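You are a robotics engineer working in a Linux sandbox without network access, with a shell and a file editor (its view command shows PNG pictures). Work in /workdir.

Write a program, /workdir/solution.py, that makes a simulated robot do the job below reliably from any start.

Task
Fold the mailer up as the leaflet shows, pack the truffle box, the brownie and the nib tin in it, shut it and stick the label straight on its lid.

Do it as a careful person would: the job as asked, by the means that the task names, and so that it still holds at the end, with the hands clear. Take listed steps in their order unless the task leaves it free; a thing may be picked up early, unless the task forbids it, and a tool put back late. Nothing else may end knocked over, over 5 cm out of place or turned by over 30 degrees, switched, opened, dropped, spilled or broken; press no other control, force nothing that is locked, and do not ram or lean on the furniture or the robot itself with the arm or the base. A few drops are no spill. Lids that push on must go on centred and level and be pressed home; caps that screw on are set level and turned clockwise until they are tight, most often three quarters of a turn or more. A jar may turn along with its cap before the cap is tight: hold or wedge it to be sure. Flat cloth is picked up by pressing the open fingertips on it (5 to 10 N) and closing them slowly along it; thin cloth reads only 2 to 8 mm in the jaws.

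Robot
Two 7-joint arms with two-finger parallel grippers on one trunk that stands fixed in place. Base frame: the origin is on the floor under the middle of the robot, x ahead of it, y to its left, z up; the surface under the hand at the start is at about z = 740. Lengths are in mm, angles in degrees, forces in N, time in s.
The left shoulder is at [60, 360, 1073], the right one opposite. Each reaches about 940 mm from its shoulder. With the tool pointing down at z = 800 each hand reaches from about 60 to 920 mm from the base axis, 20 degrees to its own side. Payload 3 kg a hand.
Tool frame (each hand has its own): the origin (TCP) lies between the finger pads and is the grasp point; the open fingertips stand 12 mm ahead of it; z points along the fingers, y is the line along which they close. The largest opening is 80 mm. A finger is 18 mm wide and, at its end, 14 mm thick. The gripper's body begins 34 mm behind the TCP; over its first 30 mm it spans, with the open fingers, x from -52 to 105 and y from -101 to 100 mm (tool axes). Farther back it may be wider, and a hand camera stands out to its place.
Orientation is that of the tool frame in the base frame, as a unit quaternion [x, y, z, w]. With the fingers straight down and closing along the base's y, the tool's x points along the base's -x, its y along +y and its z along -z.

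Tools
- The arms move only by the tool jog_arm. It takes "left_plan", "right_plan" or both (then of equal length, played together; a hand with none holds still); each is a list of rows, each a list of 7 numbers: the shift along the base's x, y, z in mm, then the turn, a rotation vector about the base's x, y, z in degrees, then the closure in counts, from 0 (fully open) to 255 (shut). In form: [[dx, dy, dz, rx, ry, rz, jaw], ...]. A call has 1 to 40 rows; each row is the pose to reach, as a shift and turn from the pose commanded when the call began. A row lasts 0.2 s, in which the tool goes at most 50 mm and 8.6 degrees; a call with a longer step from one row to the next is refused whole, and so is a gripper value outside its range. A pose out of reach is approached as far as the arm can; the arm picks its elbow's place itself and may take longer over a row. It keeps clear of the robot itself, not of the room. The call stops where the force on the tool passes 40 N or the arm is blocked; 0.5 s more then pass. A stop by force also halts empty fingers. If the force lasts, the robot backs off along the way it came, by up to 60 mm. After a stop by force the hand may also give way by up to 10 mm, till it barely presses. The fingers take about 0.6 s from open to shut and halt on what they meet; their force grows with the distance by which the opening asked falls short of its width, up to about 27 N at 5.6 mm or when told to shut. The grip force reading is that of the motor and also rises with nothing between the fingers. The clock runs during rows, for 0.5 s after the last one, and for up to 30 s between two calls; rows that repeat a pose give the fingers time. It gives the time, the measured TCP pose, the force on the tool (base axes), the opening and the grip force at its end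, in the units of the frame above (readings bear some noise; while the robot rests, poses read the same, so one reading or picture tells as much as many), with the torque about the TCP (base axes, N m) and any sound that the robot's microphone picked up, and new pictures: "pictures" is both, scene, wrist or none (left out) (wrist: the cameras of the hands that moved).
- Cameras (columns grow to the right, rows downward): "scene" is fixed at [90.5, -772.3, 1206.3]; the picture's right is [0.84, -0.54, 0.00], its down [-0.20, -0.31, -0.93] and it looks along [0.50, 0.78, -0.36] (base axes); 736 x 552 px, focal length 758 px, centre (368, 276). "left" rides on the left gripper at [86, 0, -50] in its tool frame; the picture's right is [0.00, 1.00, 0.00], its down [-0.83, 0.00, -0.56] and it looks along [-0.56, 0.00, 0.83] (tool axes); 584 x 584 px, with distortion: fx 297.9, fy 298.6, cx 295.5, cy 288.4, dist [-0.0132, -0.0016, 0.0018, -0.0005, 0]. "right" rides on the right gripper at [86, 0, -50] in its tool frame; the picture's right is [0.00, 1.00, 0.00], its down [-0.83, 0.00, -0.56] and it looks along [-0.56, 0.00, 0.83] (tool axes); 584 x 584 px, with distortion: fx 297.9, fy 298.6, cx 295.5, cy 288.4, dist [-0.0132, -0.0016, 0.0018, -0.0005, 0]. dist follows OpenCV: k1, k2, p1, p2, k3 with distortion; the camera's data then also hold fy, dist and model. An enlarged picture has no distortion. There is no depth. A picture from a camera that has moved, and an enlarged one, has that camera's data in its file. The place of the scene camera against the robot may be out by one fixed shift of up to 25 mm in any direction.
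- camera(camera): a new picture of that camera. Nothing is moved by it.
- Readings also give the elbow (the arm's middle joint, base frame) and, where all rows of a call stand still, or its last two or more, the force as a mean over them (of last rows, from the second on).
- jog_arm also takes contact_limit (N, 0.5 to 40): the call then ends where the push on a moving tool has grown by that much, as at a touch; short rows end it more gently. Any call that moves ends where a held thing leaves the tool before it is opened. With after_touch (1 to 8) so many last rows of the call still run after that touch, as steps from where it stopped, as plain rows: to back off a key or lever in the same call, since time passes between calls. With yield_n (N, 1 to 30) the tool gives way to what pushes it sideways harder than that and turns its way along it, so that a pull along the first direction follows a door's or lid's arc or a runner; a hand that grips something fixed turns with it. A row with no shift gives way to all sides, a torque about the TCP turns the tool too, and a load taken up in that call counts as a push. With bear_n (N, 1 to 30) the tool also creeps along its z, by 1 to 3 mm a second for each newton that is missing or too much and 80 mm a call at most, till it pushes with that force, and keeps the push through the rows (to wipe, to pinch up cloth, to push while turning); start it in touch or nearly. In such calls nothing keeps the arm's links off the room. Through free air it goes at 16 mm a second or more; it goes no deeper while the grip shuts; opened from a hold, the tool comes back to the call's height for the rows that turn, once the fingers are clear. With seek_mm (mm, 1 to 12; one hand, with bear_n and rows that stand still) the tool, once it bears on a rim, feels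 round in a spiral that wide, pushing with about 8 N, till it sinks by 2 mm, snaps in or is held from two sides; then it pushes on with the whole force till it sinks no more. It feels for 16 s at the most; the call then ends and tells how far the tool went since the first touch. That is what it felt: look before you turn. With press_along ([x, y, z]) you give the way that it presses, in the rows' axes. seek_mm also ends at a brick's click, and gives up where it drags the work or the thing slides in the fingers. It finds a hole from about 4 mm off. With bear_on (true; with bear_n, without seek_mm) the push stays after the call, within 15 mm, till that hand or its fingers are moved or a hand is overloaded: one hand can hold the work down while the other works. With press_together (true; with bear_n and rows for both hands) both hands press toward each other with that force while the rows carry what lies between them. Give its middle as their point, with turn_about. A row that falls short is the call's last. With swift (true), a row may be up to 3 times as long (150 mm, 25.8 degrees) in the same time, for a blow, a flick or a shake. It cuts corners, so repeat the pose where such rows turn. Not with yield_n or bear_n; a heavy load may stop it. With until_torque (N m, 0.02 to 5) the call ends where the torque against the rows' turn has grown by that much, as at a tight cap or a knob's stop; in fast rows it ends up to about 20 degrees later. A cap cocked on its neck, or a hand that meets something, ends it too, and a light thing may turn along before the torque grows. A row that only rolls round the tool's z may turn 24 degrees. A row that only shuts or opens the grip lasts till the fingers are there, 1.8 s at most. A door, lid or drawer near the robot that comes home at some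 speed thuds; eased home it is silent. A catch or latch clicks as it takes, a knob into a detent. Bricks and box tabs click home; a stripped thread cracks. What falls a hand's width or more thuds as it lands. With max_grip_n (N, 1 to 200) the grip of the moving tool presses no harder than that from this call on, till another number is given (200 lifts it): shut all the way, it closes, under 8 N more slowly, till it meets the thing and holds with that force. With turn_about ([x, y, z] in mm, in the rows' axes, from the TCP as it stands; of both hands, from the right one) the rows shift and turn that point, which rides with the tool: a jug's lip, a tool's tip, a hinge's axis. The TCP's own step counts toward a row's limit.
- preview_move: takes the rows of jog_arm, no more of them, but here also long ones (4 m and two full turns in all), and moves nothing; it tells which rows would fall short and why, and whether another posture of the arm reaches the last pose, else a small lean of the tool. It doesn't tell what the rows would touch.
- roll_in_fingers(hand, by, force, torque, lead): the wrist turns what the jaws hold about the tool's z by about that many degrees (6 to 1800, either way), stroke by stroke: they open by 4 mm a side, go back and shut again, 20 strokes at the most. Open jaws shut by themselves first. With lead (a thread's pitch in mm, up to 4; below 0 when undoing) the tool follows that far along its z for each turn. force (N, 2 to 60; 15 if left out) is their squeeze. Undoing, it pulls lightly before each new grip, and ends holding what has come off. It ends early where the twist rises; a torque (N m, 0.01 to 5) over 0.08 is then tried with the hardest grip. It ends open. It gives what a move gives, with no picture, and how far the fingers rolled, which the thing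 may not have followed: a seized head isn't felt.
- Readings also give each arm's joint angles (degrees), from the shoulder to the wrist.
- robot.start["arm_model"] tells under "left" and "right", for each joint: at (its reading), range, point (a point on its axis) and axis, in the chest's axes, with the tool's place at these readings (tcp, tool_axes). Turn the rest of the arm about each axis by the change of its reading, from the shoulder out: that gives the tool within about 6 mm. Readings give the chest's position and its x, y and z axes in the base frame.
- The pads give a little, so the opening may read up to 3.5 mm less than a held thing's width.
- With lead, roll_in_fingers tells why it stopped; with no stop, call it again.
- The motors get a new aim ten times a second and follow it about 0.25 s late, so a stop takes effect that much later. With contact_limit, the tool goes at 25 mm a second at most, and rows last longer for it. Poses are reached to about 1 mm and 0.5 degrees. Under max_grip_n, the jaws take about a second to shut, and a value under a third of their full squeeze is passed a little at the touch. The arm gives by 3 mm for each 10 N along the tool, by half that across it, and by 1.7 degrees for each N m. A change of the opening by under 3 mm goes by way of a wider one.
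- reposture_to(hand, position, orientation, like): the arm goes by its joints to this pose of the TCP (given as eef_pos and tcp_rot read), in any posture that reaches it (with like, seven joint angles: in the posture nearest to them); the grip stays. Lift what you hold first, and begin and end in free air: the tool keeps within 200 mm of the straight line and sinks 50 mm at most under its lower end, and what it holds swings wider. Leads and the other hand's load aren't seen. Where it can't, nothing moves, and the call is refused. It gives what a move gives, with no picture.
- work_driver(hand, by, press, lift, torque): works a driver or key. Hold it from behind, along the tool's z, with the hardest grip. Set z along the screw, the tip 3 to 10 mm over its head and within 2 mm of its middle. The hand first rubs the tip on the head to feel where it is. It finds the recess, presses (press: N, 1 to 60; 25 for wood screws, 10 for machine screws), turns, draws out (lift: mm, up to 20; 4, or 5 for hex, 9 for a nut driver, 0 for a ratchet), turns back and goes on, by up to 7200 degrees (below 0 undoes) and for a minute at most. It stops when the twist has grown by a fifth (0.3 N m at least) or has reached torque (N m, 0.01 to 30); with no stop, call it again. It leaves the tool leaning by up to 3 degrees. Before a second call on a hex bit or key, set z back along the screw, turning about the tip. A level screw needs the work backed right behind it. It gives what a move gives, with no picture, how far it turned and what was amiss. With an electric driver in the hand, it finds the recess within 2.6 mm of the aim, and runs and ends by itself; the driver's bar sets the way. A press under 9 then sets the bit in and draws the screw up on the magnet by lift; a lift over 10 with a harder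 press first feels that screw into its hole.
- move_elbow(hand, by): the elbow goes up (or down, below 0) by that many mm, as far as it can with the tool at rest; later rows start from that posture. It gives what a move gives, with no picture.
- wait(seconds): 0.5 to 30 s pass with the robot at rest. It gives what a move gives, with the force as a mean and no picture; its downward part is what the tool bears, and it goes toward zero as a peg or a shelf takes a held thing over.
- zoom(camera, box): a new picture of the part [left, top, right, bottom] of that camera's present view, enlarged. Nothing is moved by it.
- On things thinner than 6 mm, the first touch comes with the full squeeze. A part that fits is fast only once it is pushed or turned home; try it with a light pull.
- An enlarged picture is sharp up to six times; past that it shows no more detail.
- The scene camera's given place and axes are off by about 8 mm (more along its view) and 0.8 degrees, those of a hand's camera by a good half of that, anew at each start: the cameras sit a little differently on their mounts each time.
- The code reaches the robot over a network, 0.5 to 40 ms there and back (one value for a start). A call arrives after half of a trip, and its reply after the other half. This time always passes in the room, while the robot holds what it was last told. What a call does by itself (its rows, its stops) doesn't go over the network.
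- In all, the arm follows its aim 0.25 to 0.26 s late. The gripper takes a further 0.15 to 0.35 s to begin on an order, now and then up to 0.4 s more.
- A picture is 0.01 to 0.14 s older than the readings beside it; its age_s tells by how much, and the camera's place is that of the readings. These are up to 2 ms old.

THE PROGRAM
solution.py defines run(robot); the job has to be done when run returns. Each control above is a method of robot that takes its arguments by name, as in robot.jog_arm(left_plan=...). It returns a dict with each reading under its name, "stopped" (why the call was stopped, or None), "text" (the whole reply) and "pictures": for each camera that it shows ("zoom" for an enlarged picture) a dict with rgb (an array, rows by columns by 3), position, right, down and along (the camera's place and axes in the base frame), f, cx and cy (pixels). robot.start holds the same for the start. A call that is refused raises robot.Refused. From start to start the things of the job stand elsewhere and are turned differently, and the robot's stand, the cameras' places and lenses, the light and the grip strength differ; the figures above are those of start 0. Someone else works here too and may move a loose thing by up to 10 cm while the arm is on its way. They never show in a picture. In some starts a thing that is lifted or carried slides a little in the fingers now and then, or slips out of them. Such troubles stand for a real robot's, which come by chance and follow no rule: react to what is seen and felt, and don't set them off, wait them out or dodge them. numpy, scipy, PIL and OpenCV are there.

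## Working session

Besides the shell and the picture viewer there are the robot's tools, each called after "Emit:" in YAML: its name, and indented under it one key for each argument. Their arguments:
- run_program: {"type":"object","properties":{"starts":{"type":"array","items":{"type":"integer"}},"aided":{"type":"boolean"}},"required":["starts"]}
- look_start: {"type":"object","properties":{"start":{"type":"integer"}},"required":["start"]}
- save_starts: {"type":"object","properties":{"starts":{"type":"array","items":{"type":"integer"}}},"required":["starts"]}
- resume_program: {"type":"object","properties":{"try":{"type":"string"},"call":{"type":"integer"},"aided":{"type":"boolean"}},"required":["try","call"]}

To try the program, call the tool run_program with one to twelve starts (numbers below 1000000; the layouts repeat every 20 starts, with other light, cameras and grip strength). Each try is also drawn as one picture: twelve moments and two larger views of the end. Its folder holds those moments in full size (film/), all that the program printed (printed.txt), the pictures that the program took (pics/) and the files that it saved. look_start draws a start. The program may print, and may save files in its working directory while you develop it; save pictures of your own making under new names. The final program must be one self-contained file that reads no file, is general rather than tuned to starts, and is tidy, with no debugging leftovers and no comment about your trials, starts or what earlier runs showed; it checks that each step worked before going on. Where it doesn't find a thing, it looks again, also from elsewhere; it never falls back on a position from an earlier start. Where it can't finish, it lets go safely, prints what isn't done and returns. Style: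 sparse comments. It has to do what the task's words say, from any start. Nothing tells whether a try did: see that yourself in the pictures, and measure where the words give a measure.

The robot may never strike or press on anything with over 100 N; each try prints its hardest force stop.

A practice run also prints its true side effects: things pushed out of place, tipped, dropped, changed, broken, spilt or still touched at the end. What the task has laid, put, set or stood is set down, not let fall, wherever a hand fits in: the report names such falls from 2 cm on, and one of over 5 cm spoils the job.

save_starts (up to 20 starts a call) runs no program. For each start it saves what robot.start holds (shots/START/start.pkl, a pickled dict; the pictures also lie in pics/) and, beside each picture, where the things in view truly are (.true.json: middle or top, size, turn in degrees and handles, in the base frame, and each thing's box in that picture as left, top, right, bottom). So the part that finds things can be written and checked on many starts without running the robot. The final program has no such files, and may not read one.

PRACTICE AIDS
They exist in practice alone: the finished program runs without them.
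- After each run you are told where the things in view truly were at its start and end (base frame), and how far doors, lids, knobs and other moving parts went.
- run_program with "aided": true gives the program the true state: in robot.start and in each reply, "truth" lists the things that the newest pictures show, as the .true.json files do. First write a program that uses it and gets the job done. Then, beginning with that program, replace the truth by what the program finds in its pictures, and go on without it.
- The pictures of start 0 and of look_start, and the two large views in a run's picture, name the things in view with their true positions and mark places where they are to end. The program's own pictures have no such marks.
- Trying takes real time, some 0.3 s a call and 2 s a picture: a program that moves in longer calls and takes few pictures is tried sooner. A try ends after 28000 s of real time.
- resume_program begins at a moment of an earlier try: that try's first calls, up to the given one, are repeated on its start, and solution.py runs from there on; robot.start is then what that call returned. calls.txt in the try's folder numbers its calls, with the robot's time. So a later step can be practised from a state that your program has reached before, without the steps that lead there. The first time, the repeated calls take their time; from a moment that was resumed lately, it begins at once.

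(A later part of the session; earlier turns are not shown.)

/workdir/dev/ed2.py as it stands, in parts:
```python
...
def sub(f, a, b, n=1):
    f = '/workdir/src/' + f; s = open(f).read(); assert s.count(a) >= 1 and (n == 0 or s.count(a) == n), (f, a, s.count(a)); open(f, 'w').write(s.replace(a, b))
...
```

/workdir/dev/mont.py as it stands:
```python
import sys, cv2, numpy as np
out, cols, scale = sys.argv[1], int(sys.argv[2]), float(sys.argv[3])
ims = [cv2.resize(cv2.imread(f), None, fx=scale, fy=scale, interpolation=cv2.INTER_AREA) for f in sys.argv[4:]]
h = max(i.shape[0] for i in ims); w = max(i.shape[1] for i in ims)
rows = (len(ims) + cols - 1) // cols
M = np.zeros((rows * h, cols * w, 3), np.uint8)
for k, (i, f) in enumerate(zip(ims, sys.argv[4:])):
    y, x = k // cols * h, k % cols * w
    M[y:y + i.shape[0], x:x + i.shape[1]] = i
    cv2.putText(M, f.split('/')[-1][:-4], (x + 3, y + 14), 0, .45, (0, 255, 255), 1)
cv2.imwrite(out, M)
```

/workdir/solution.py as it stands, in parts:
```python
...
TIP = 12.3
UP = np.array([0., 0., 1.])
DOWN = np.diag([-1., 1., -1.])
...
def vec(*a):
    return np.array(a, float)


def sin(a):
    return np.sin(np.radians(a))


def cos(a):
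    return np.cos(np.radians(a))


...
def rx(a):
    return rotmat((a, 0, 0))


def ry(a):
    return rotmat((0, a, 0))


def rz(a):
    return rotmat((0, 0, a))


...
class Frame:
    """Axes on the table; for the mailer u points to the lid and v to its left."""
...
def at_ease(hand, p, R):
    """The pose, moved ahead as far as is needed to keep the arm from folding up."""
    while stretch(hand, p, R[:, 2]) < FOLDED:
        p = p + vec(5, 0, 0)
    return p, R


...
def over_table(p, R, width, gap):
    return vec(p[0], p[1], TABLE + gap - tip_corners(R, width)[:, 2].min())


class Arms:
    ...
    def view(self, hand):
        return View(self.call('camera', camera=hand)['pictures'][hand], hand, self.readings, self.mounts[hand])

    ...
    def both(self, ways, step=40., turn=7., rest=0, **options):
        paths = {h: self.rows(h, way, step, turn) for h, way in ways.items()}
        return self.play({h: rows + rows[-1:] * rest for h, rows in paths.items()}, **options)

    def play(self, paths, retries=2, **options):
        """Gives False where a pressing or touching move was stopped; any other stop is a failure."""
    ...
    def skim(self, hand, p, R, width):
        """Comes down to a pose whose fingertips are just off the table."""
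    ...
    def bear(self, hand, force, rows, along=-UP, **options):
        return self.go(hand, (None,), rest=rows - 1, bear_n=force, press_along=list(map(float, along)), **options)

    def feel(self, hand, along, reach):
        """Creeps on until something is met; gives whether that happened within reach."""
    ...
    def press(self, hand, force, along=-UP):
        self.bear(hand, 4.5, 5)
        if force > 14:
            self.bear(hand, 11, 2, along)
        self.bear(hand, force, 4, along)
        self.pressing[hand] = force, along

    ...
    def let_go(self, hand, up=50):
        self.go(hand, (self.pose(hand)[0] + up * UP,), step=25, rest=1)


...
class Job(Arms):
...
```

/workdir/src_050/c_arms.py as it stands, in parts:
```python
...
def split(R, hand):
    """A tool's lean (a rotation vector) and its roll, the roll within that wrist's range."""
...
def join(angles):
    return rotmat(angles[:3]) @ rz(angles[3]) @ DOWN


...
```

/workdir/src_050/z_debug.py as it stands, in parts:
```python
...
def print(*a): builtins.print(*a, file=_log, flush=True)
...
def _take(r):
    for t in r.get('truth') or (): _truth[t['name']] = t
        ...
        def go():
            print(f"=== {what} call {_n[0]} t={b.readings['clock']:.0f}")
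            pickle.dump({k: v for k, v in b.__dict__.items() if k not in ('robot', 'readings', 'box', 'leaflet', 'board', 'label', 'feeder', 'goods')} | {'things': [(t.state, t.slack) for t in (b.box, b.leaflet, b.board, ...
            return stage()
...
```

```bash
cd /workdir; sed -n '/=== fold the front wall call 21/,/=== raise the lid/p' runs/050_start139/log.txt | cut -c1-150 | head -60; sed -n '/=== square up the mailer call 12/,/Trouble/p' runs/050_start144/log.txt | cut -c1-330
```

```text
=== fold the front wall call 21 t=35
[22] fold_front+2 l r
[23] fold_front+5 l r
 fit mailer fold_front+6 0.83/249 [490. -9. 4.] err[-0.2 2.3 0. ]
[26] fold_front+7 l
[27] fold_front+7 lF=[-1 1 4]
[28] fold_front+7 lF=[-1 2 12]
[29] fold_front+7 lF=[0 2 20]
 fit mailer fold_front+8 0.85/138 [490. -9. 4.] err[0.1 2.1 0.1]
[31] lift_front+14 r
[32] lift_front+14 r
[33] lift_front+14 r
[34] lift_front+14 r
[35] lift_front+15 rF=[-5 0 1]
[36] lift_front+15 rF=[-6 -2 2]
[37] lift_front+21 rF=[-6 0 0] Fro=6
[38] lift_front+21 rF=[-6 -2 -3] Fro=14
[39] lift_front+21 rF=[-6 -2 -2] Fro=28 maile[493 -11 741 4 0]
[40] lift_front+21 rF=[-4 -2 -2] Fro=42
[41] lift_front+21 rF=[-2 0 -3] Fro=53
 fit mailer fold_front+15 0.11/109 [490. -9. 4.] err[-2.6 2.2 0.1] Fro=57/53
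 fit mailer fold_front+15 0.05/94 [362. 134. -20.] err[-130.9 145.4 -24.3] !!ERR Fro=52/53
Trouble while trying to fold the front wall: the mailer is not seen as expected
[43] clear_hands+7 lF=[4 2 18]
[44] clear_hands+8 l Fro=28 maile[509 -10 742 4 0]
  !!SHORT left [589.  -3. 838.] [ -6.  -0. -10.] [ 0.  0. -0.] [ 20.  65.  13.  55.  13. 102.  32.]
[45] clear_hands+9 l
[46] clear_hands+7 r
[47] clear_hands+8 r
[48] clear_hands+9 r
=== fold the front wall call 48 t=73
[49] fold_front+2 l r
[50] fold_front+5 l r
 fit mailer fold_front+6 0.36/230 [491. -9. 4.] err[-18.1 0.7 0.1] !!ERR Fro=74/28
 fit mailer fold_front+6 0.83/218 [509. -8. 4.] err[0.4 1.8 0.1] Fro=29/28
[53] fold_front+7 l
[54] fold_front+7 lF=[0 1 5]
[55] fold_front+7 lF=[-2 2 12]
[56] fold_front+7 lF=[-1 3 21]
 fit mailer fold_front+8 0.75/116 [510. -8. 4.] err[-0.4 1.8 0.1]
[58] fold_front+11 rF=[-4 -1 1]
[59] fold_front+26 rF=[-5 0 4] Fro=138 lfEar=-7 rfEar=-7
[60] fold_front+27 r Fro=75 lfEar=-1 rfEar=-1
[61] fold_front+29 l
=== raise the lid call 61 t=98
=== square up the mailer call 12 t=17
   place [476 -12   5] edge 332 card 31 hand (28, 3) reach 363 643
[13] slide+22 l r
 fit mailer slide+23 0.82/478 [585. -105. 124.] err[0.5 0.8 -0.4]
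[16] slide+25 l r
[17] slide+26 lF=[-3 0 6] rF=[-1 -1 6]
[18] slide+32 lF=[-1 -3 2] rF=[1 2 4] w=14.0 maile[566 -133 742 100 0] !!STOP stopped in row 11 (right hand): the force on the tool passed its limit at 40 N (the readings are from after th [570. 41. 759.] [17. 41. 12. 111. 17. 34. 15.] [380. -154. 761.] [11. 20. 20. 152. 40. 17. -10.]
The slide was cut short: stopped in row 11 (right hand): the force on the tool passed its limit at 40 N (the readings are from after the stop); the commanded pose is now the measured one
[19] slide+37 l r
 fit mailer slide+38 0.80/476 [566. -131. 100.] err[0.2 0.7 -0.2]
[22] slide+22 l r
 fit mailer slide+23 0.84/489 [566. -131. 100.] err[0.1 0.7 -0.2]
[25] slide+25 l r
[26] slide+26 lF=[-2 2 6] rF=[-2 -1 8]
[27] slide+32 lF=[-3 0 9] rF=[2 -2 6] maile[529 -125 742 60 0]
[28] slide+37 l r
 fit mailer slide+38 0.87/499 [529. -124. 60.] err[0.3 0.5 0.4]
[31] slide+22 l r
 fit mailer slide+23 0.71/447 [529. -124. 60.] err[-0.4 0.8 0.3]
[34] slide+25 l r
[35] slide+26 lF=[-2 1 7] rF=[-2 -1 8]
[36] slide+32 lF=[-1 1 9] rF=[0 -4 9] maile[503 -69 742 26 0]
[37] slide+37 l r
 fit mailer slide+38 0.09/456 [499. -43. 19.] err[-3.5 25.6 -7.2] !!ERR
 fit mailer slide+38 0.83/452 [503. -68. 26.] err[0.6 1.2 0.4]
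[40] slide+22 l r !!STOP stopped in row 5 (left hand): the force on the tool passed its limit at 40 N (the readings are from after the [562. 35. 917.] [14. 24. 17. 111. 12. 53. 13.] [502. -94. 918.] [8. 9. 20. 133. 22. 42. 22.]
Trouble while trying to square up the mailer: stopped in row 5 (left hand): the force on the tool passed its limit at 40 N (the readings are from after the stop) (hand on the other arm); the commanded pose is now the measured one
```

```bash
cd /workdir; head -30 runs/050_start140/log.txt | cut -c1-140; cat src/t4.py; sed -n 40,50p runs/050_start140/calls.txt | cut -c1-200; ls runs/050_start140/pics | head -30 | tr '\n' ' '
```

```text
=== find the things call 0 t=0
[1] views_from+1 l r
 fit mailer find+5 0.63/410 [364. -91. 1.] err[-0.9 -0.2 0.1]
[4] views_from+1 l r
[7] views_from+1 l r
[10] views_from+1 l r
 fit mailer survey+12 0.90/1882 [364. -91. 1.] err[-1.1 -0.2 0.1]
 fit brownie find+5 0.55/92 [685. 290. 73.] err[-1.6 -0.4 -0.5]
 fit truffle box find+5 0.94/82 [606. 319. 70.] err[-1.5 -0.4 -0.3]
[13] views_from+1 l r
[16] views_from+1 l r
 fit nib tin find+5 0.19/32 [762. 261. 30.] err[-2.8 -1.1 0. ]
[19] views_from+1 l r
 fit nib tin find+5 0.19/32 [762. 261. 30.] err[-2.8 -1.1 0. ]
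Trouble while trying to find the things: the nib tin was not found
=== find the things call 21 t=31
[22] views_from+1 l r
 fit mailer find+5 0.96/412 [364. -91. 1.] err[-1.4 -0.3 0.1]
[25] views_from+1 l r
[28] views_from+1 l r
[31] views_from+1 l r
 fit mailer survey+12 0.92/1889 [364. -92. 1.] err[-1.2 -0.6 0.1]
 fit brownie find+5 0.57/92 [685. 289. 73.] err[-1.8 -1. -0.2]
 fit truffle box find+5 0.95/83 [606. 318. 70.] err[-2. -1.1 -0.1]
[34] views_from+1 l r
[37] views_from+1 l r
 fit nib tin find+5 0.53/30 [766. 262. 30.] err[1. 0.4 0. ]
 fit board find+5 0.79/256 [686. 289. -20.] err[-1.1 -1. -0.3]
 fit leaflet find_leaflet+9 0.93/84 [704. -154. 4.]
 fit label find+5 1.00/116 [543. -388. -28.] err[-1.2 1. 0.1]
from t1 import *
ims=[]
for k in range(100,110):
    V,mounts,D=load(f'045_start{k}'); m=make_mailer(); TT=D[-1]['truth']; T=TT['mailer']; m.state[:3]=vec(*T['centre'][:2],wrap(T['yaw']+90))
    m.fit(V,np.r_[20,20,10,np.zeros(16)],(12,8,6,4,3,3,2,2,2),mounts); V,_,_=load(f'045_start{k}',mounts=mounts)
    for v in V: v.hide(m.solids())
    e=table_edge(V,min(s[:,0].min() for s in m.solids())); t=make_tin(); s=t.search(V,15); a=t.fit(V,vec(10,10,0)); T=TT['nib tin']
    t0=time.time(); lf=make_leaflet(); lf.state[:]=e+490,0,0,57.5; sc=lf.scorer(V,8)
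    lf.scan(sc,x=steps(120,30),y=steps(200,50),yaw=steps(20,10)); lf.scan(sc,x=steps(24,8),y=steps(45,15),yaw=steps(8,4)); s0=lf.state.copy(); b=lf.fit(V,vec(20,20,10,1),(20,12,8,5,3,3))
    print(k,'edge',round(e),'tin',round(s,2),round(a[0],2),t.state[:2]-T['centre'][:2],'leaf',s0[:3].round(),lf.state.round(),round(b[0],2),b[1],round(time.time()-t0,1))
    ims+=[cv2.resize(np.hstack([overlay(lf,V[j]),np.uint8(np.clip(V[j].tone(paper),0,1)*255)[...,None].repeat(3,2)]),(480,240),interpolation=cv2.INTER_AREA) for j in (1,6)]
cv2.imwrite('/tmp/m.png',np.vstack([np.hstack(ims[i:i+4]) for i in range(0,20,4)]))
40 66.0 s jog_arm
41 66.0 s camera
42 66.1 s camera
43 68.3 s jog_arm
44 69.8 s jog_arm
45 72.0 s jog_arm
46 73.9 s jog_arm
47 74.0 s camera
48 74.0 s camera
49 76.3 s jog_arm
50 78.2 s jog_arm
000_left.json 000_left.png 000_right.json 000_right.png 000_scene.json 000_scene.png 002_left.json 002_left.png 003_right.json 003_right.png 006_left.json 006_left.png 007_right.json 007_right.png 009_left.json 009_left.png 010_right.json 010_right.png 013_left.json 013_left.png 014_right.json 014_right.png 017_left.json 017_left.png 018_right.json 018_right.png 020_left.json 020_left.png 021_right.json 021_right.png 
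```

```bash
cd /workdir; cat dev/mock2.py | head -90; cat dev/plans.sh; cat dev/ed2.py
```

```text
"""dry run of src with perfect sight: python3 mock2.py layout..."""
import sys, os, pickle, glob, json, numpy as np
from mock import Robot
LEAF = {0:(701,-154,4),1:(729,-40,9),2:(753,-129,-10),3:(793,-73,2),4:(821,-46,4),5:(814,91,-19),6:(819,150,-13),7:(899,-41,6),9:(766,-35,-17)}
for k in map(int, sys.argv[1:]):
    src = open('/workdir/solution.py').read(); D = '/tmp/mock' + os.environ.get('N', ''); os.makedirs(D, exist_ok=True); os.chdir(D)
    G = {}; exec(compile(src, 'solution.py', 'exec'), G); r = Robot(k); T = r.T; r.start['truth'] = []; r.r['truth'] = []; r.r['left_grip_force'] = 5
    st = lambda n: (*T[n]['centre'][:2], G['wrap'](T[n]['yaw'] + 90))
    def survey(b):
        b.box.state[:3] = st('mailer'); C = b.box.frame(50, 0, 0); V = G['vec']
        b.station(470, 170, 52); b.station(min(C[0] + 100, 600), 340, 36); b.views_from(lambda h, s: (C + V(0, 190 * s, 200), G['rz'](-10 * s) @ G['sideways'](h, 55)))
        b.edge = round((np.vstack(b.box.solids())[:, 0].min() - 50) / 50) * 50 + 32
        for g in b.goods: g.state[:3] = st(g.name) if g.name in T else st('brownie')
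        b.board.state[:3] = *np.mean([g.state[:2] for g in b.goods], 0), b.goods[0]['yaw'] + 90
        b.label.state[:3] = st('label'); b.feeder.state[:3] = *b.label.frame(43, 0, 0)[:2], b.label['yaw']
        b.leaflet.state[:3] = LEAF.get(k, (b.edge + 480, 0, 0))
    def look(b, *h, **kw): b.box.slack = np.minimum(b.box.slack, 3); return b.box.frame
    G['survey'] = survey; G['Job'].look = look; G['Job'].view = lambda b, h: None; G['Thing'].fit = lambda *a: (1, 100); G['Thing'].scan = lambda *a, **k: 0; G['Thing'].scorer = lambda *a: 0
    G['Job'].width = lambda b, h: max(b.readings[h + '_grip_width'], 38 if b.opening[h] < 29 and sys._getframe(1).f_code.co_name == 'pack' else 5)
    s0 = G['seat_tabs']
    def seat(b, *a):
        b0 = b.bear
        def bear(*x, **y): b.clicks += 1; return b0(*x, **y)
        b.bear = bear; s0(b, *a); del b.bear
    G['seat_tabs'] = seat; r.move_elbow = lambda **k: r.out()
    if os.environ.get('FAST'):
        import kin; kin.ik = lambda h, p, R, q, n: (q, 0, 0, 0)
    print('--- layout', k); G['run'](r); print(''.join(l for l in open('log.txt') if 'place' in l or 'Trouble' in l or 'one' in l or ('===' in l and not os.environ.get('FAST'))), r.n, 'calls', round(r.r['clock']), 's')
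FAST=1 OMP_NUM_THREADS=1 python3 mock2.py $@ 2>&1 | grep -v "hands': \(9\|10\|11\)}\|Done\|calls" | sed 's/ edge [0-9]*//; s/  */ /g; s/\[ /[/' | tr -d '\n' | sed 's/---/\n/g; s/place/|/g; s/card/c/g; s/hand/h/g; s/reach/r/g; s/layout//g'
import re
def sub(f, a, b, n=1):
    f = '/workdir/src/' + f; s = open(f).read(); assert s.count(a) >= 1 and (n == 0 or s.count(a) == n), (f, a, s.count(a)); open(f, 'w').write(s.replace(a, b))
def fun(f, name, new):
    """replace a whole def"""
    f = '/workdir/src/' + f; s = open(f).read(); m = re.search(r'^( *)def ' + name + r'\(.*\n(?:(?:\1 .*)?\n)*', s, re.M); assert m, name
    tail = re.search(r'\n*$', m[0])[0]
    open(f, 'w').write(s[:m.start()] + (new.strip('\n') + tail if new else '') + s[m.end():])
```

```bash
cd /workdir/dev; python3 - <<'E'
from ed2 import *
sub('z_debug.py', """        if h + '_plan' in k: t += f" {h[0]}\"""", """        if h + '_plan' not in k and h in b.pressing: t += f" ({h[0]}{f.round().astype(int)})"
        if h + '_plan' in k: t += f" {h[0]}\"""")
E
cat > /workdir/dev/x_hold.py <<'E'

def run(robot):
    b = Job(robot); _take(robot.start); _n[0] = 48
    def MM():
        m = _truth['mailer']; return Frame(*m['centre'][:2], m['yaw'] + 90)
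    b.view('left'); b.view('right'); M = MM()
    b.both({'left': [(M(60, 150, 150), M.R @ ry(30) @ DOWN, 80)], 'right': [(*at_ease('right', M(-120, -130, 150), M.R @ DOWN), 39)]})
    b.both({'left': [(M(33, 0, 110), M.R @ ry(48) @ DOWN)], 'right': [(M(-145, 0, 90), M.R @ DOWN)]}, rest=1)
    hand, opening = 'right', 39; half = opening / 2 + 14
    for rep in range(5):
      for name, force, pull in CONF:
        M = MM(); inward = M.R[:, 0]; R = M.R @ ry(48) @ DOWN; q = over_table(M(33, 0, 0), R, 80, 3)
        print('## conf', name, M.origin.round(), _truth['mailer front wall']['now'])
        b.both({'left': [(q + 14 * UP, R, 80), (q + 4 * UP, None, None, 20)], 'right': [(M(-130, 0, 50), M.R @ DOWN, 39)]})
        b.press('left', force, -pull * inward - UP)
        def pose(origin, u1, z1, u2, z2, lean=0):
            R = M.R @ rz(-np.degrees((u1 - u2) / 2 / half)) @ rx(np.degrees((z1 - z2) / 2 / half)) @ ry(-lean) @ DOWN
            return origin + inward * (u1 + u2) / 2 + UP * (z1 + z2) / 2 - R @ vec(-8.8, 0, TIP), R, opening
        def level(angle, lean): return (60 * (1 - cos(angle)) + 7 * sin(lean), 60 * sin(angle) - 7) * 2 + (lean,)
        last = (0, 0, -3.5, 0); p, R, _ = pose(M(-120, 0, .4), *last)
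        try:
            b.skim(hand, p, R, opening); ok = b.feel(hand, inward, 14) and b.bear(hand, 8, 2, inward)
            for rows in ([(0, 3.5, -3, 0), (.4, 7, -3, 0), (.4, 7, .4, 0), (-3, 7, .4, 0)], [(-1.5, 7, 1.6, 7), level(17, 4)]) if ok else ():
                origin, last = b.aim[hand][0] - pose(0, *last)[0], rows[-1]
                if not b.play({hand: [pose(origin, *row) for row in rows + rows[-1:]]}, bear_n=8, press_along=list(inward)): break
        except Failed as e: print('failed', e)
        b.go('right', (b.pose('right')[0] + M.R @ vec(-12, 0, 5),)); b.let_go('left', 14)
CONF = [('A', 19.5, .3), ('B', 21, .7), ('C', 14, .75), ('D', 27, .5)]
E
cd /workdir; ./mk; cat dev/x_hold.py >> solution.py
```

```text
(no output)
```

Emit:
resume_program:
  try: "050_start140"
  call: 48
  aided: true

```text
start 140: the program ran to its end; ended at 371 s after 257 calls; force stops 1, the hardest at 40 N; side effects: none; picture: runs/051_start140/film.png
truly, at the start (base frame, mm): mailer middle [365.0, -91.0, 741.0], turned -89.0 degrees; truffle box middle [608.0, 319.0, 770.0], turned -20.0 degrees; mailer inside top [369.0, -91.0, 743.0], turned -89.0 degrees; brownie middle [687.0, 290.0, 761.0], turned -17.0 degrees; nib tin middle [765.0, 262.0, 763.0], turned 70.0 degrees; label middle [544.0, -389.0, 815.0], turned -118.0 degrees; small beech board middle [687.0, 290.0, 746.0], turned 70.0 degrees; mailer left inner wall middle [361.0, 105.0, 741.0], turned to 0.0 degrees (shut 90.0, open 0.0); mailer left back ear middle [448.0, 30.0, 741.0], turned to 0.0 degrees (shut 90.0, open 0.0); mailer left lid wing middle [536.0, 22.0, 741.0], turned to 0.0 degrees (shut 90.0, open 0.0); mailer right lid wing middle [540.0, -197.0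, 741.0], turned to 0.0 degrees (shut 90.0, open 0.0); mailer left wall top middle [362.0, 72.0, 741.0], turned to 0.0 degrees (shut 90.0, open 0.0); label feeder middle [582.0, -409.0, 777.0], turned -118.0 degrees; mailer right back ear middle [453.0, -209.0, 741.0], turned to 0.0 degrees (shut 90.0, open 0.0); mailer leaflet middle [797.0, -147.0, 873.0], turned -86.0 degrees; mailer left outer wall middle [362.0, 38.0, 741.0], turned to -0.0 degrees (shut 90.0, open 0.0)
truly, at the end (base frame, mm): mailer middle [404.0, -60.0, 742.0], turned -87.0 degrees; truffle box middle [608.0, 319.0, 770.0], turned -20.0 degrees; mailer inside top [408.0, -60.0, 743.0], turned -87.0 degrees; brownie middle [687.0, 290.0, 761.0], turned -17.0 degrees; nib tin middle [765.0, 262.0, 763.0], turned 70.0 degrees; label middle [544.0, -389.0, 815.0], turned -118.0 degrees; mailer front wall middle [317.0, -65.0, 742.0], turned to 0.0 degrees (shut 90.0, open 0.0); mailer back wall middle [491.0, -56.0, 742.0], turned to 0.0 degrees (shut 90.0, open 0.0); mailer left front ear middle [312.0, 55.0, 742.0], turned to 0.0 degrees (shut 90.0, open 0.0); mailer left outer wall middle [397.0, 68.0, 742.0], turned to 0.1 degrees (shut 90.0, open 0.0); mailer right front ear middle [325.0, -185.0, 742.0], turned to 0.0 degrees (shut 90.0, open 0.0); mailer left back ear middle [483.0, 64.0, 742.0], turned to 0.3 degrees (shut 90.0, open 0.0); mailer right outer wall middle [411.0, -189.0, 742.0], turned to 0.1 degrees (shut 90.0, open 0.0); mailer right back ear middle [496.0, -175.0, 742.0], turned to 0.3 degrees (shut 90.0, open 0.0); mailer lid middle [576.0, -51.0, 742.0], turned to -0.0 degrees (shut 90.0, open 0.0); mailer left wall top middle [395.0, 102.0, 742.0], turned to 0.1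 degrees (shut 90.0, open 0.0)
truly, parts that move: mailer left inner wall turns from 90 (shut) to 0 (open) degrees: 0 at the start, 0 to 0 on the way, 0 at the end; mailer left back ear turns from 90 (shut) to 0 (open) degrees: 0 at the start, 0 to 0.4 on the way, 0.3 at the end; mailer left lid wing turns from 90 (shut) to 0 (open) degrees: 0 at the start, 0 to 0 on the way, 0 at the end; mailer right lid wing turns from 90 (shut) to 0 (open) degrees: 0 at the start, 0 to 0 on the way, 0 at the end; mailer left wall top turns from 90 (shut) to 0 (open) degrees: 0 at the start, 0 to 0.2 on the way, 0.1 at the end; mailer right back ear turns from 90 (shut) to 0 (open) degrees: 0 at the start, -0.1 to 0.3 on the way, 0.3 at the end; mailer left outer wall turns from 90 (shut) to 0 (open) degrees: -0 at the start, -0 to 0.6 on the way, 0.1 at the end; mailer back wall turns from 90 (shut) to 0 (open) degrees: -0 at the start, -0 to 0.2 on the way, 0 at the end
```

```bash
cd /workdir; python3 - <<'E'
import re
t=open('runs/051_start140/log.txt').read().split('## conf')[1:]
for s in t:
    L=s.split('\n'); print(L[0][:22], '|', ' ; '.join(re.sub(r'\[\d+\] run\+\d+|maile|stopped.*','',l).strip() for l in L[1:] if ('(l' in l and 'rF' in l) or 'STOP' in l)[-190:])
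E
```

```text
 A [385. -49. 740.] 0. | (l[-1 5 20]) rF=[-4 1 2] ; (l[0 4 19]) rF=[-6 0 1] ; (l[3 1 18]) rF=[-6 0 2] ; (l[3 0 18]) rF=[-6 1 -1] Fro=10 [388 -51 741 -5 0]
 B [387. -50. 740.] 0. | (l[5 2 21]) rF=[-4 0 1] ; (l[6 2 21]) rF=[-7 1 1] ; (l[5 2 22]) rF=[-8 2 1] Fro=5 ; (l[4 2 23]) rF=[-8 0 -3] Fro=13
 C [387. -51. 740.] 0. | (l[1 2 16]) rF=[-5 0 1] ; (l[2 2 16]) rF=[-7 0 2] ; (l[4 0 15]) rF=[-7 -1 2] ; (l[4 0 15]) rF=[-7 -2 -1] Fro=11
 D [389. -51. 740.] 0. | (l[2 6 31]) rF=[-4 1 0] ; (l[2 5 31]) rF=[-7 -1 1] ; (l[2 5 31]) rF=[-6 0 1] ; (l[3 3 31]) rF=[-9 -1 -1] Fro=8
 A [389. -52. 740.] 0. | (l[-1 3 20]) rF=[-4 0 1] ; (l[1 2 19]) rF=[-7 0 3] ; (l[0 2 19]) rF=[-7 0 1] Fro=4 ; (l[4 0 17]) rF=[-6 -1 -2] Fro=12 [392 -53 741 -3 0]
 B [391. -53. 740.] 0. | (l[4 4 22]) rF=[-4 1 0] ; (l[5 5 24]) rF=[-8 0 3] ; (l[6 1 22]) rF=[-8 -1 1] Fro=5 ; (l[4 2 21]) rF=[-8 0 -3] Fro=14
 C [391. -53. 740.] 0. | (l[2 2 16]) rF=[-4 1 0] ; (l[2 1 16]) rF=[-6 1 0] ; (l[4 1 14]) rF=[-8 -1 2] ; (l[4 0 13]) rF=[-5 -2 -2] Fro=10
 D [394. -54. 740.] -0 | (l[1 5 31]) rF=[-4 2 1] ; (l[1 4 31]) rF=[-6 0 1] ; (l[0 5 31]) rF=[-8 -1 1] ; (l[3 3 30]) rF=[-7 0 -2] Fro=10
 A [393. -54. 740.] 0. | (l[-1 3 20]) rF=[-5 1 0] ; (l[0 3 19]) rF=[-6 1 1] ; (l[1 2 17]) rF=[-6 0 0] Fro=5 ; (l[4 0 18]) rF=[-6 -2 -3] Fro=13 [396 -55 741 -1 0]
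 B [396. -55. 740.] -0 | (l[4 2 22]) rF=[-5 0 1] ; (l[6 1 22]) rF=[-8 0 1] ; (l[5 2 24]) rF=[-10 1 1] Fro=5 ; (l[5 0 20]) rF=[-7 -2 -2] Fro=13
 C [395. -55. 740.] 0. | (l[4 0 14]) rF=[-4 -1 1] ; (l[4 0 15]) rF=[-8 0 0] ; (l[3 2 16]) rF=[-7 1 1] ; (l[4 1 15]) rF=[-7 -2 -1] Fro=10
 D [397. -56. 740.] 0. | (l[4 3 30]) rF=[-8 0 3] ; (l[4 3 30]) rF=[-8 0 2] ; (l[4 2 27]) rF=[-9 0 3] Fro=5 ; (l[3 4 29]) rF=[-7 -2 -2] Fro=13
 A [397. -56. 740.] 0. | (l[-1 3 20]) rF=[-4 2 0] ; (l[0 4 19]) rF=[-6 1 1] ; (l[0 0 1]) r [399 -57 741 0 0] !!STOP
 B [399. -57. 740.] 1. | (l[5 2 24]) rF=[-5 2 1] ; (l[5 2 24]) rF=[-7 -1 0] ; (l[4 2 24]) rF=[-7 1 -1] Fro=6 ; (l[5 2 24]) rF=[-8 -1 -2] Fro=14
 C [398. -57. 740.] 0. | (l[4 2 14]) rF=[-4 -2 1] ; (l[3 0 14]) rF=[-7 -2 2] ; (l[4 2 14]) rF=[-7 -1 2] Fro=5 ; (l[4 1 14]) rF=[-6 -1 -2] Fro=13
 D [400. -57. 740.] 0. | (l[2 6 28]) rF=[-5 -1 0] ; (l[2 7 28]) rF=[-8 -2 2] ; (l[4 5 30]) rF=[-7 1 1] Fro=5 ; (l[4 4 30]) rF=[-9 -2 -2] Fro=13
 A [400. -58. 740.] 0. | (l[-2 4 21]) rF=[-4 -1 1] ; (l[0 4 21]) rF=[-7 0 2] ; (l[1 1 20]) rF=[-8 -1 1] Fro=5 ; (l[4 0 18]) rF=[-4 -1 -1] Fro=13 [402 -59 741 1 0]
 B [402. -59. 740.] 0. | (l[6 2 22]) rF=[-5 1 1] ; (l[4 2 21]) rF=[-7 2 1] ; (l[5 2 22]) rF=[-8 0 2] Fro=5 ; (l[6 1 21]) rF=[-6 -2 -2] Fro=13
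 C [402. -59. 740.] 0. | (l[4 2 15]) rF=[-5 -1 2] ; (l[4 1 14]) rF=[-8 -1 2] ; (l[4 0 14]) rF=[-7 0 0] ; (l[4 0 13]) rF=[-4 -2 -1] Fro=9
 D [404. -59. 740.] 0. | (l[2 6 29]) rF=[-3 1 0] ; (l[2 6 28]) rF=[-6 1 1] ; (l[2 5 28]) rF=[-8 2 1] ; (l[2 6 28]) rF=[-8 0 1] Fro=5 ; (l[6 1 26]) rF=[-6 -2 -2] Fro=13 [405 -60 741 3 0]
```

```bash
cd /workdir; python3 dev/mont.py /tmp/m.png 4 0.55 runs/050_start140/pics/{002_left,006_left,009_left,013_left,017_left,020_left,023_left,003_right}.png 2>&1 | tail -1; ls runs/050_start140/pics | grep png | head -24 | tr '\n' ' '
```

```text
000_left.png 000_right.png 000_scene.png 002_left.png 003_right.png 006_left.png 007_right.png 009_left.png 010_right.png 013_left.png 014_right.png 017_left.png 018_right.png 020_left.png 021_right.png 024_left.png 025_right.png 027_left.png 028_right.png 031_left.png 032_right.png 034_left.png 035_right.png 038_left.png 
```

View /tmp/m.png

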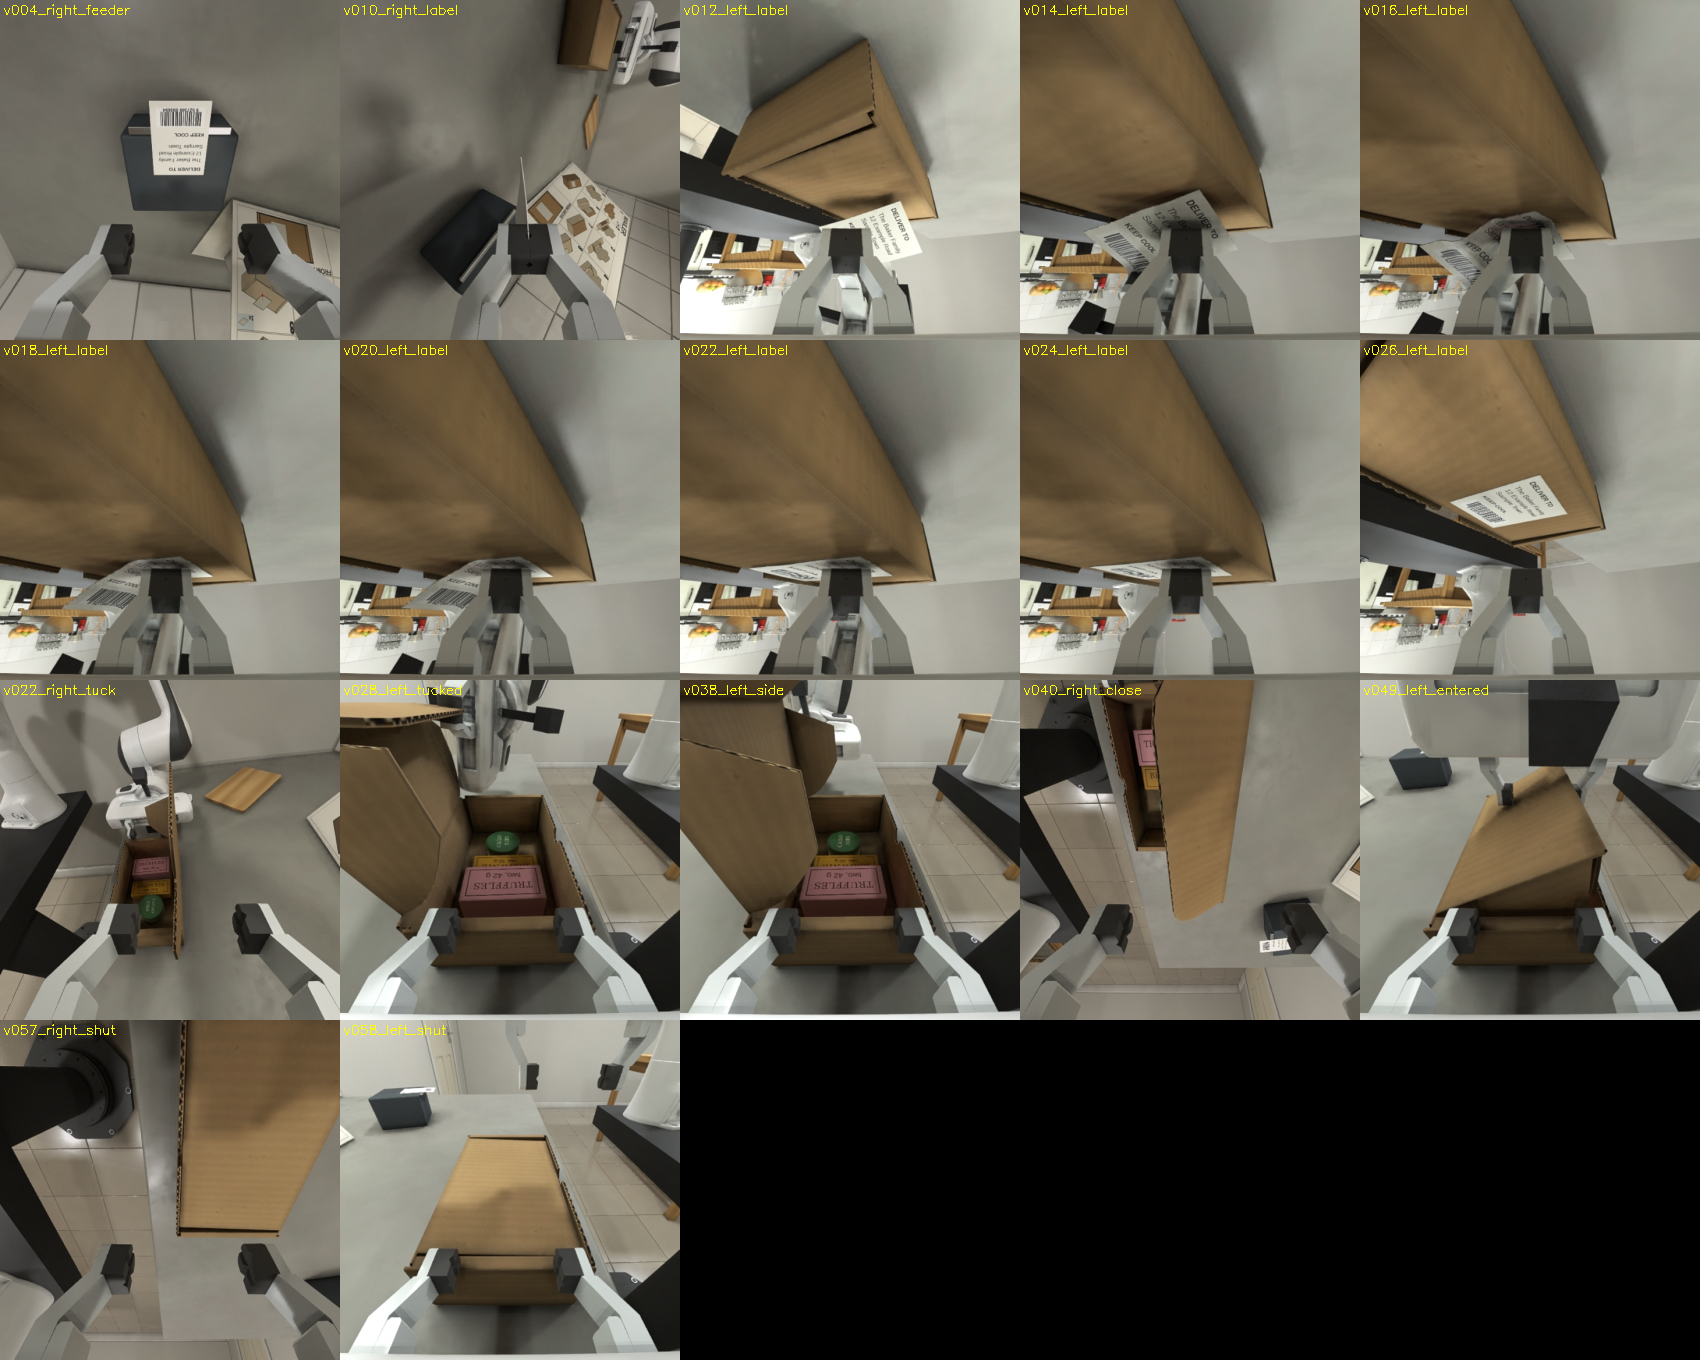

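```bash
cd /workdir; python3 dev/mont.py /tmp/m.png 3 0.7 runs/050_start140/pics/{002_left,006_left,009_left,013_left,017_left,020_left}.png 2>&1 | tail -1; sed -n 1,22p runs/050_start140/calls.txt | tr '\n' ';'
```

```text
1 2.7 s jog_arm;2 2.7 s camera;3 2.8 s camera;4 6.8 s jog_arm;5 6.9 s camera;6 6.9 s camera;7 10.3 s jog_arm;8 10.4 s camera;9 10.5 s camera;10 16.7 s jog_arm;11 16.7 s camera;12 16.8 s camera;13 25.6 s jog_arm;14 25.6 s camera;15 25.7 s camera;16 27.9 s jog_arm;17 27.9 s camera;18 28.0 s camera;19 30.7 s jog_arm;20 30.8 s camera;21 30.8 s camera;22 33.5 s jog_arm;
```

View /tmp/m.png

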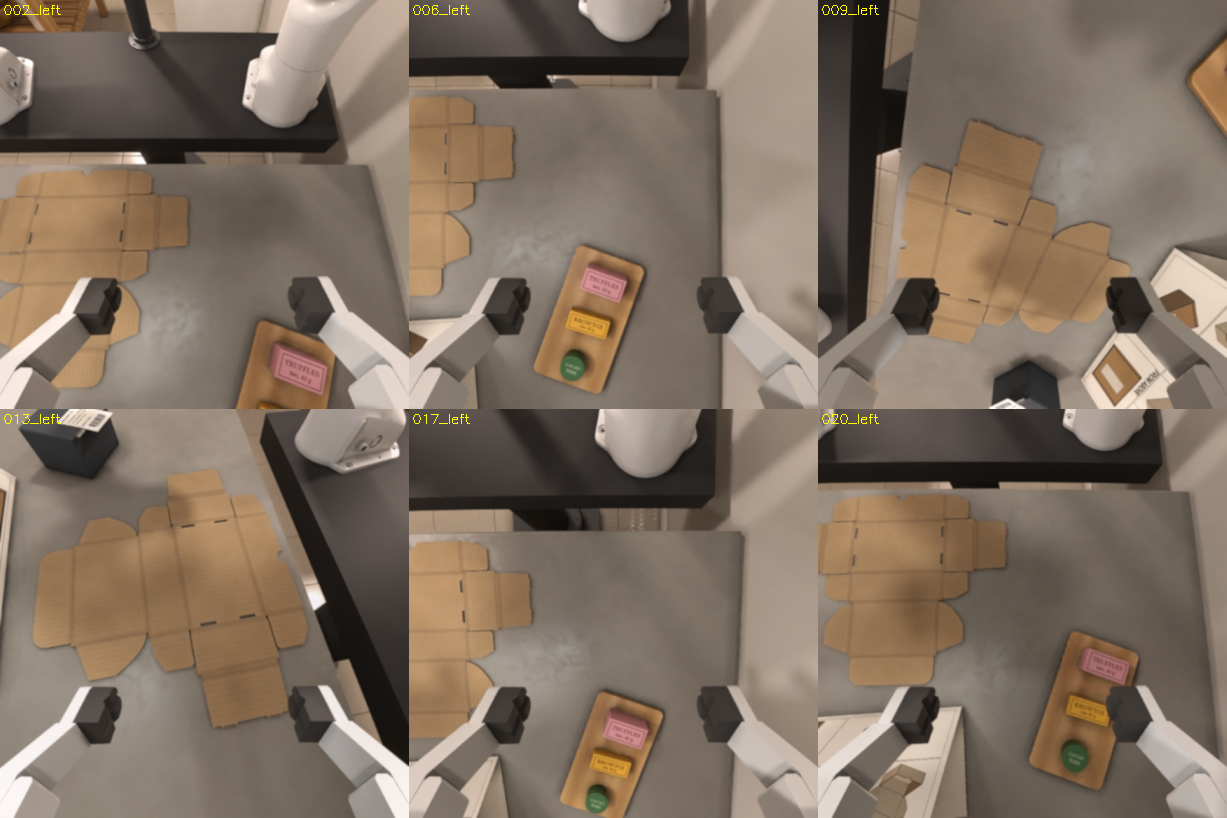

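```bash
cd /workdir/dev; cat mock.py | head -70
```

```text
"""dry run: python3 mock.py [start]; checks step limits, reach, hand/hand and hand/table gaps"""
import sys, json, glob, pickle, os, numpy as np
from scipy.spatial.transform import Rotation as Rot
from scipy.spatial import cKDTree
import kin
def boxpts(x, y, z, d=9):
    g = [np.linspace(a, b, max(2, int(abs(b - a) / d) + 1)) for a, b in (x, y, z)]
    P = np.stack(np.meshgrid(*g, indexing='ij'), -1); m = np.ones(P.shape[:3], bool); m[1:-1, 1:-1, 1:-1] = False
    return P[m]
BODY = np.vstack([boxpts((-20, 20), (-85, 85), (-60, -34)), boxpts((-20, 20), (-100, 100), (-60, -41)), boxpts((-31, 31), (-100, 100), (-100, -64)), boxpts((-52, -29), (-20, 20), (-110, -43)), boxpts((73, 110), (-15, 15), (-82, -44)), boxpts((-42, 42), (-42, 42), (-260, -100), 14)])
class Robot:
    class Refused(Exception): pass
    def __init__(s, k):
        s.start = pickle.load(open(f'/workdir/shots/{k}/start.pkl', 'rb')); T = {}
        for f in glob.glob(f'/workdir/shots/{k}/pics/*.true.json'):
            for t in json.load(open(f))['things']: T[t['name']] = t
        for n in ('left lid wing', 'right lid wing', 'left inner wall', 'right inner wall'): T.setdefault('mailer ' + n, dict(name='mailer ' + n, centre=[0, 0, 0]))
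        s.T = T; s.start['mock'] = 1; s.start['truth'] = list(T.values()); s.r = dict(s.start); s.r['left_mean force'] = s.r['right_mean force'] = [0, 0, 0]; s.n = 0
        s.q = {h: s.r[h + '_joint angles'] for h in ('left', 'right')}; s.on = {}
    def pose(s, h): return np.array(s.r[h + '_eef_pos']), Rot.from_quat(s.r[h + '_tcp_rot'])
    def out(s, t=0.): s.n += 1; s.r = dict(s.r, stopped=None, text='', clock=s.r['clock'] + t); return s.r
    def jog_arm(s, **k):
        s.r = dict(s.r); p0 = {h: s.pose(h) for h in s.q}; notes = {}
        plans = {h: k[h + '_plan'] for h in s.q if h + '_plan' in k}; n = len(next(iter(plans.values()))); assert 1 <= n <= 40
        for i in range(n):
            for h, rows in plans.items():
                a = np.array(rows[i]); p, R = p0[h][0] + a[:3], Rot.from_rotvec(np.radians(a[3:6])) * p0[h][1]; q, Q = s.pose(h)
                d = np.degrees((R * Q.inv()).as_rotvec()); lim = 24 if np.linalg.norm(np.cross(d, R.as_matrix()[:, 2])) < .05 else 8.6
                f = 3 if k.get('swift') else 1
                assert np.linalg.norm(p - q) <= 50 * f and np.linalg.norm(d) <= lim * f and 0 <= a[6] <= 255, (s.n + 1, i, p - q, d)
                s.r[h + '_eef_pos'] = list(p); s.r[h + '_tcp_rot'] = list(R.as_quat()); s.r[h + '_grip_width'] = max(2.7, 80 * (1 - a[6] / 255))
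                s.r[h + '_contact_force'] = list(-k['bear_n'] * np.array(k.get('press_along', R.as_matrix()[:, 2]))) if 'bear_n' in k else [0, 0, 0]
                if i % 3 == 2 or i == n - 1:
                    s.q[h], e, m, _ = kin.ik(h, p, R.as_matrix(), s.q[h], 25)
                    if e > 2: s.q[h], e, m, _ = kin.ik(h, p, R.as_matrix(), [*kin.AM[h]['at'][:6], s.q[h][6]], 80)
                    if e > 2: notes[h[0] + ' reach'] = f'{e:.0f} {p.round()} {s.q[h].round()}'
            W = [s.pose(h)[1].apply(BODY) + s.pose(h)[0] for h in s.q]
            g = cKDTree(W[0]).query(W[1], distance_upper_bound=30)[0].min()
            if g < 12: notes['hands'] = min(int(g), notes.get('hands', 99))
            z = min(w[:, 2].min() for w in W) - 740
            if z < 6: notes['table'] = min(int(z), notes.get('table', 99))
        if notes: print(s.n + 1, notes)
        return s.out(.2 * n + .5)
    def reposture_to(s, hand, position, orientation, like=None):
        s.r = dict(s.r); s.r[hand + '_eef_pos'] = position; s.r[hand + '_tcp_rot'] = orientation; s.q[hand] = like or s.q[hand]; return s.out(3)
    def camera(s, **k): return s.out()
    def zoom(s, **k): return s.out()
    def wait(s, seconds): return s.out(seconds)
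if __name__ == '__main__':
    for k in sys.argv[1:] or ['19']:
        src = open('/workdir/solution.py').read(); os.makedirs('/tmp/mock', exist_ok=True); os.chdir('/tmp/mock')
        G = {}; exec(compile(src, 'solution.py', 'exec'), G); r = Robot(int(k))
        if 'carry' in G:
            c0 = G['carry']
            def carry(b, h, M, T, *a, **kw):
                c0(b, h, M, T, *a, **kw); r.T['mailer'].update(centre=list(T.c), yaw=T.yaw - 90)
            G['carry'] = carry
        if 'drag' in G:
            d0 = G['drag']
            def drag(b, M, T):
                d0(b, M, T); r.T['mailer'].update(centre=list(T.c), yaw=T.yaw - 90)
            G['drag'] = drag
        print('--- start', k); G['run'](r); print(r.n, 'calls', round(r.r['clock']), 's', [l.strip() for l in open('log.txt') if '===' in l or 'FAIL' in l])
```

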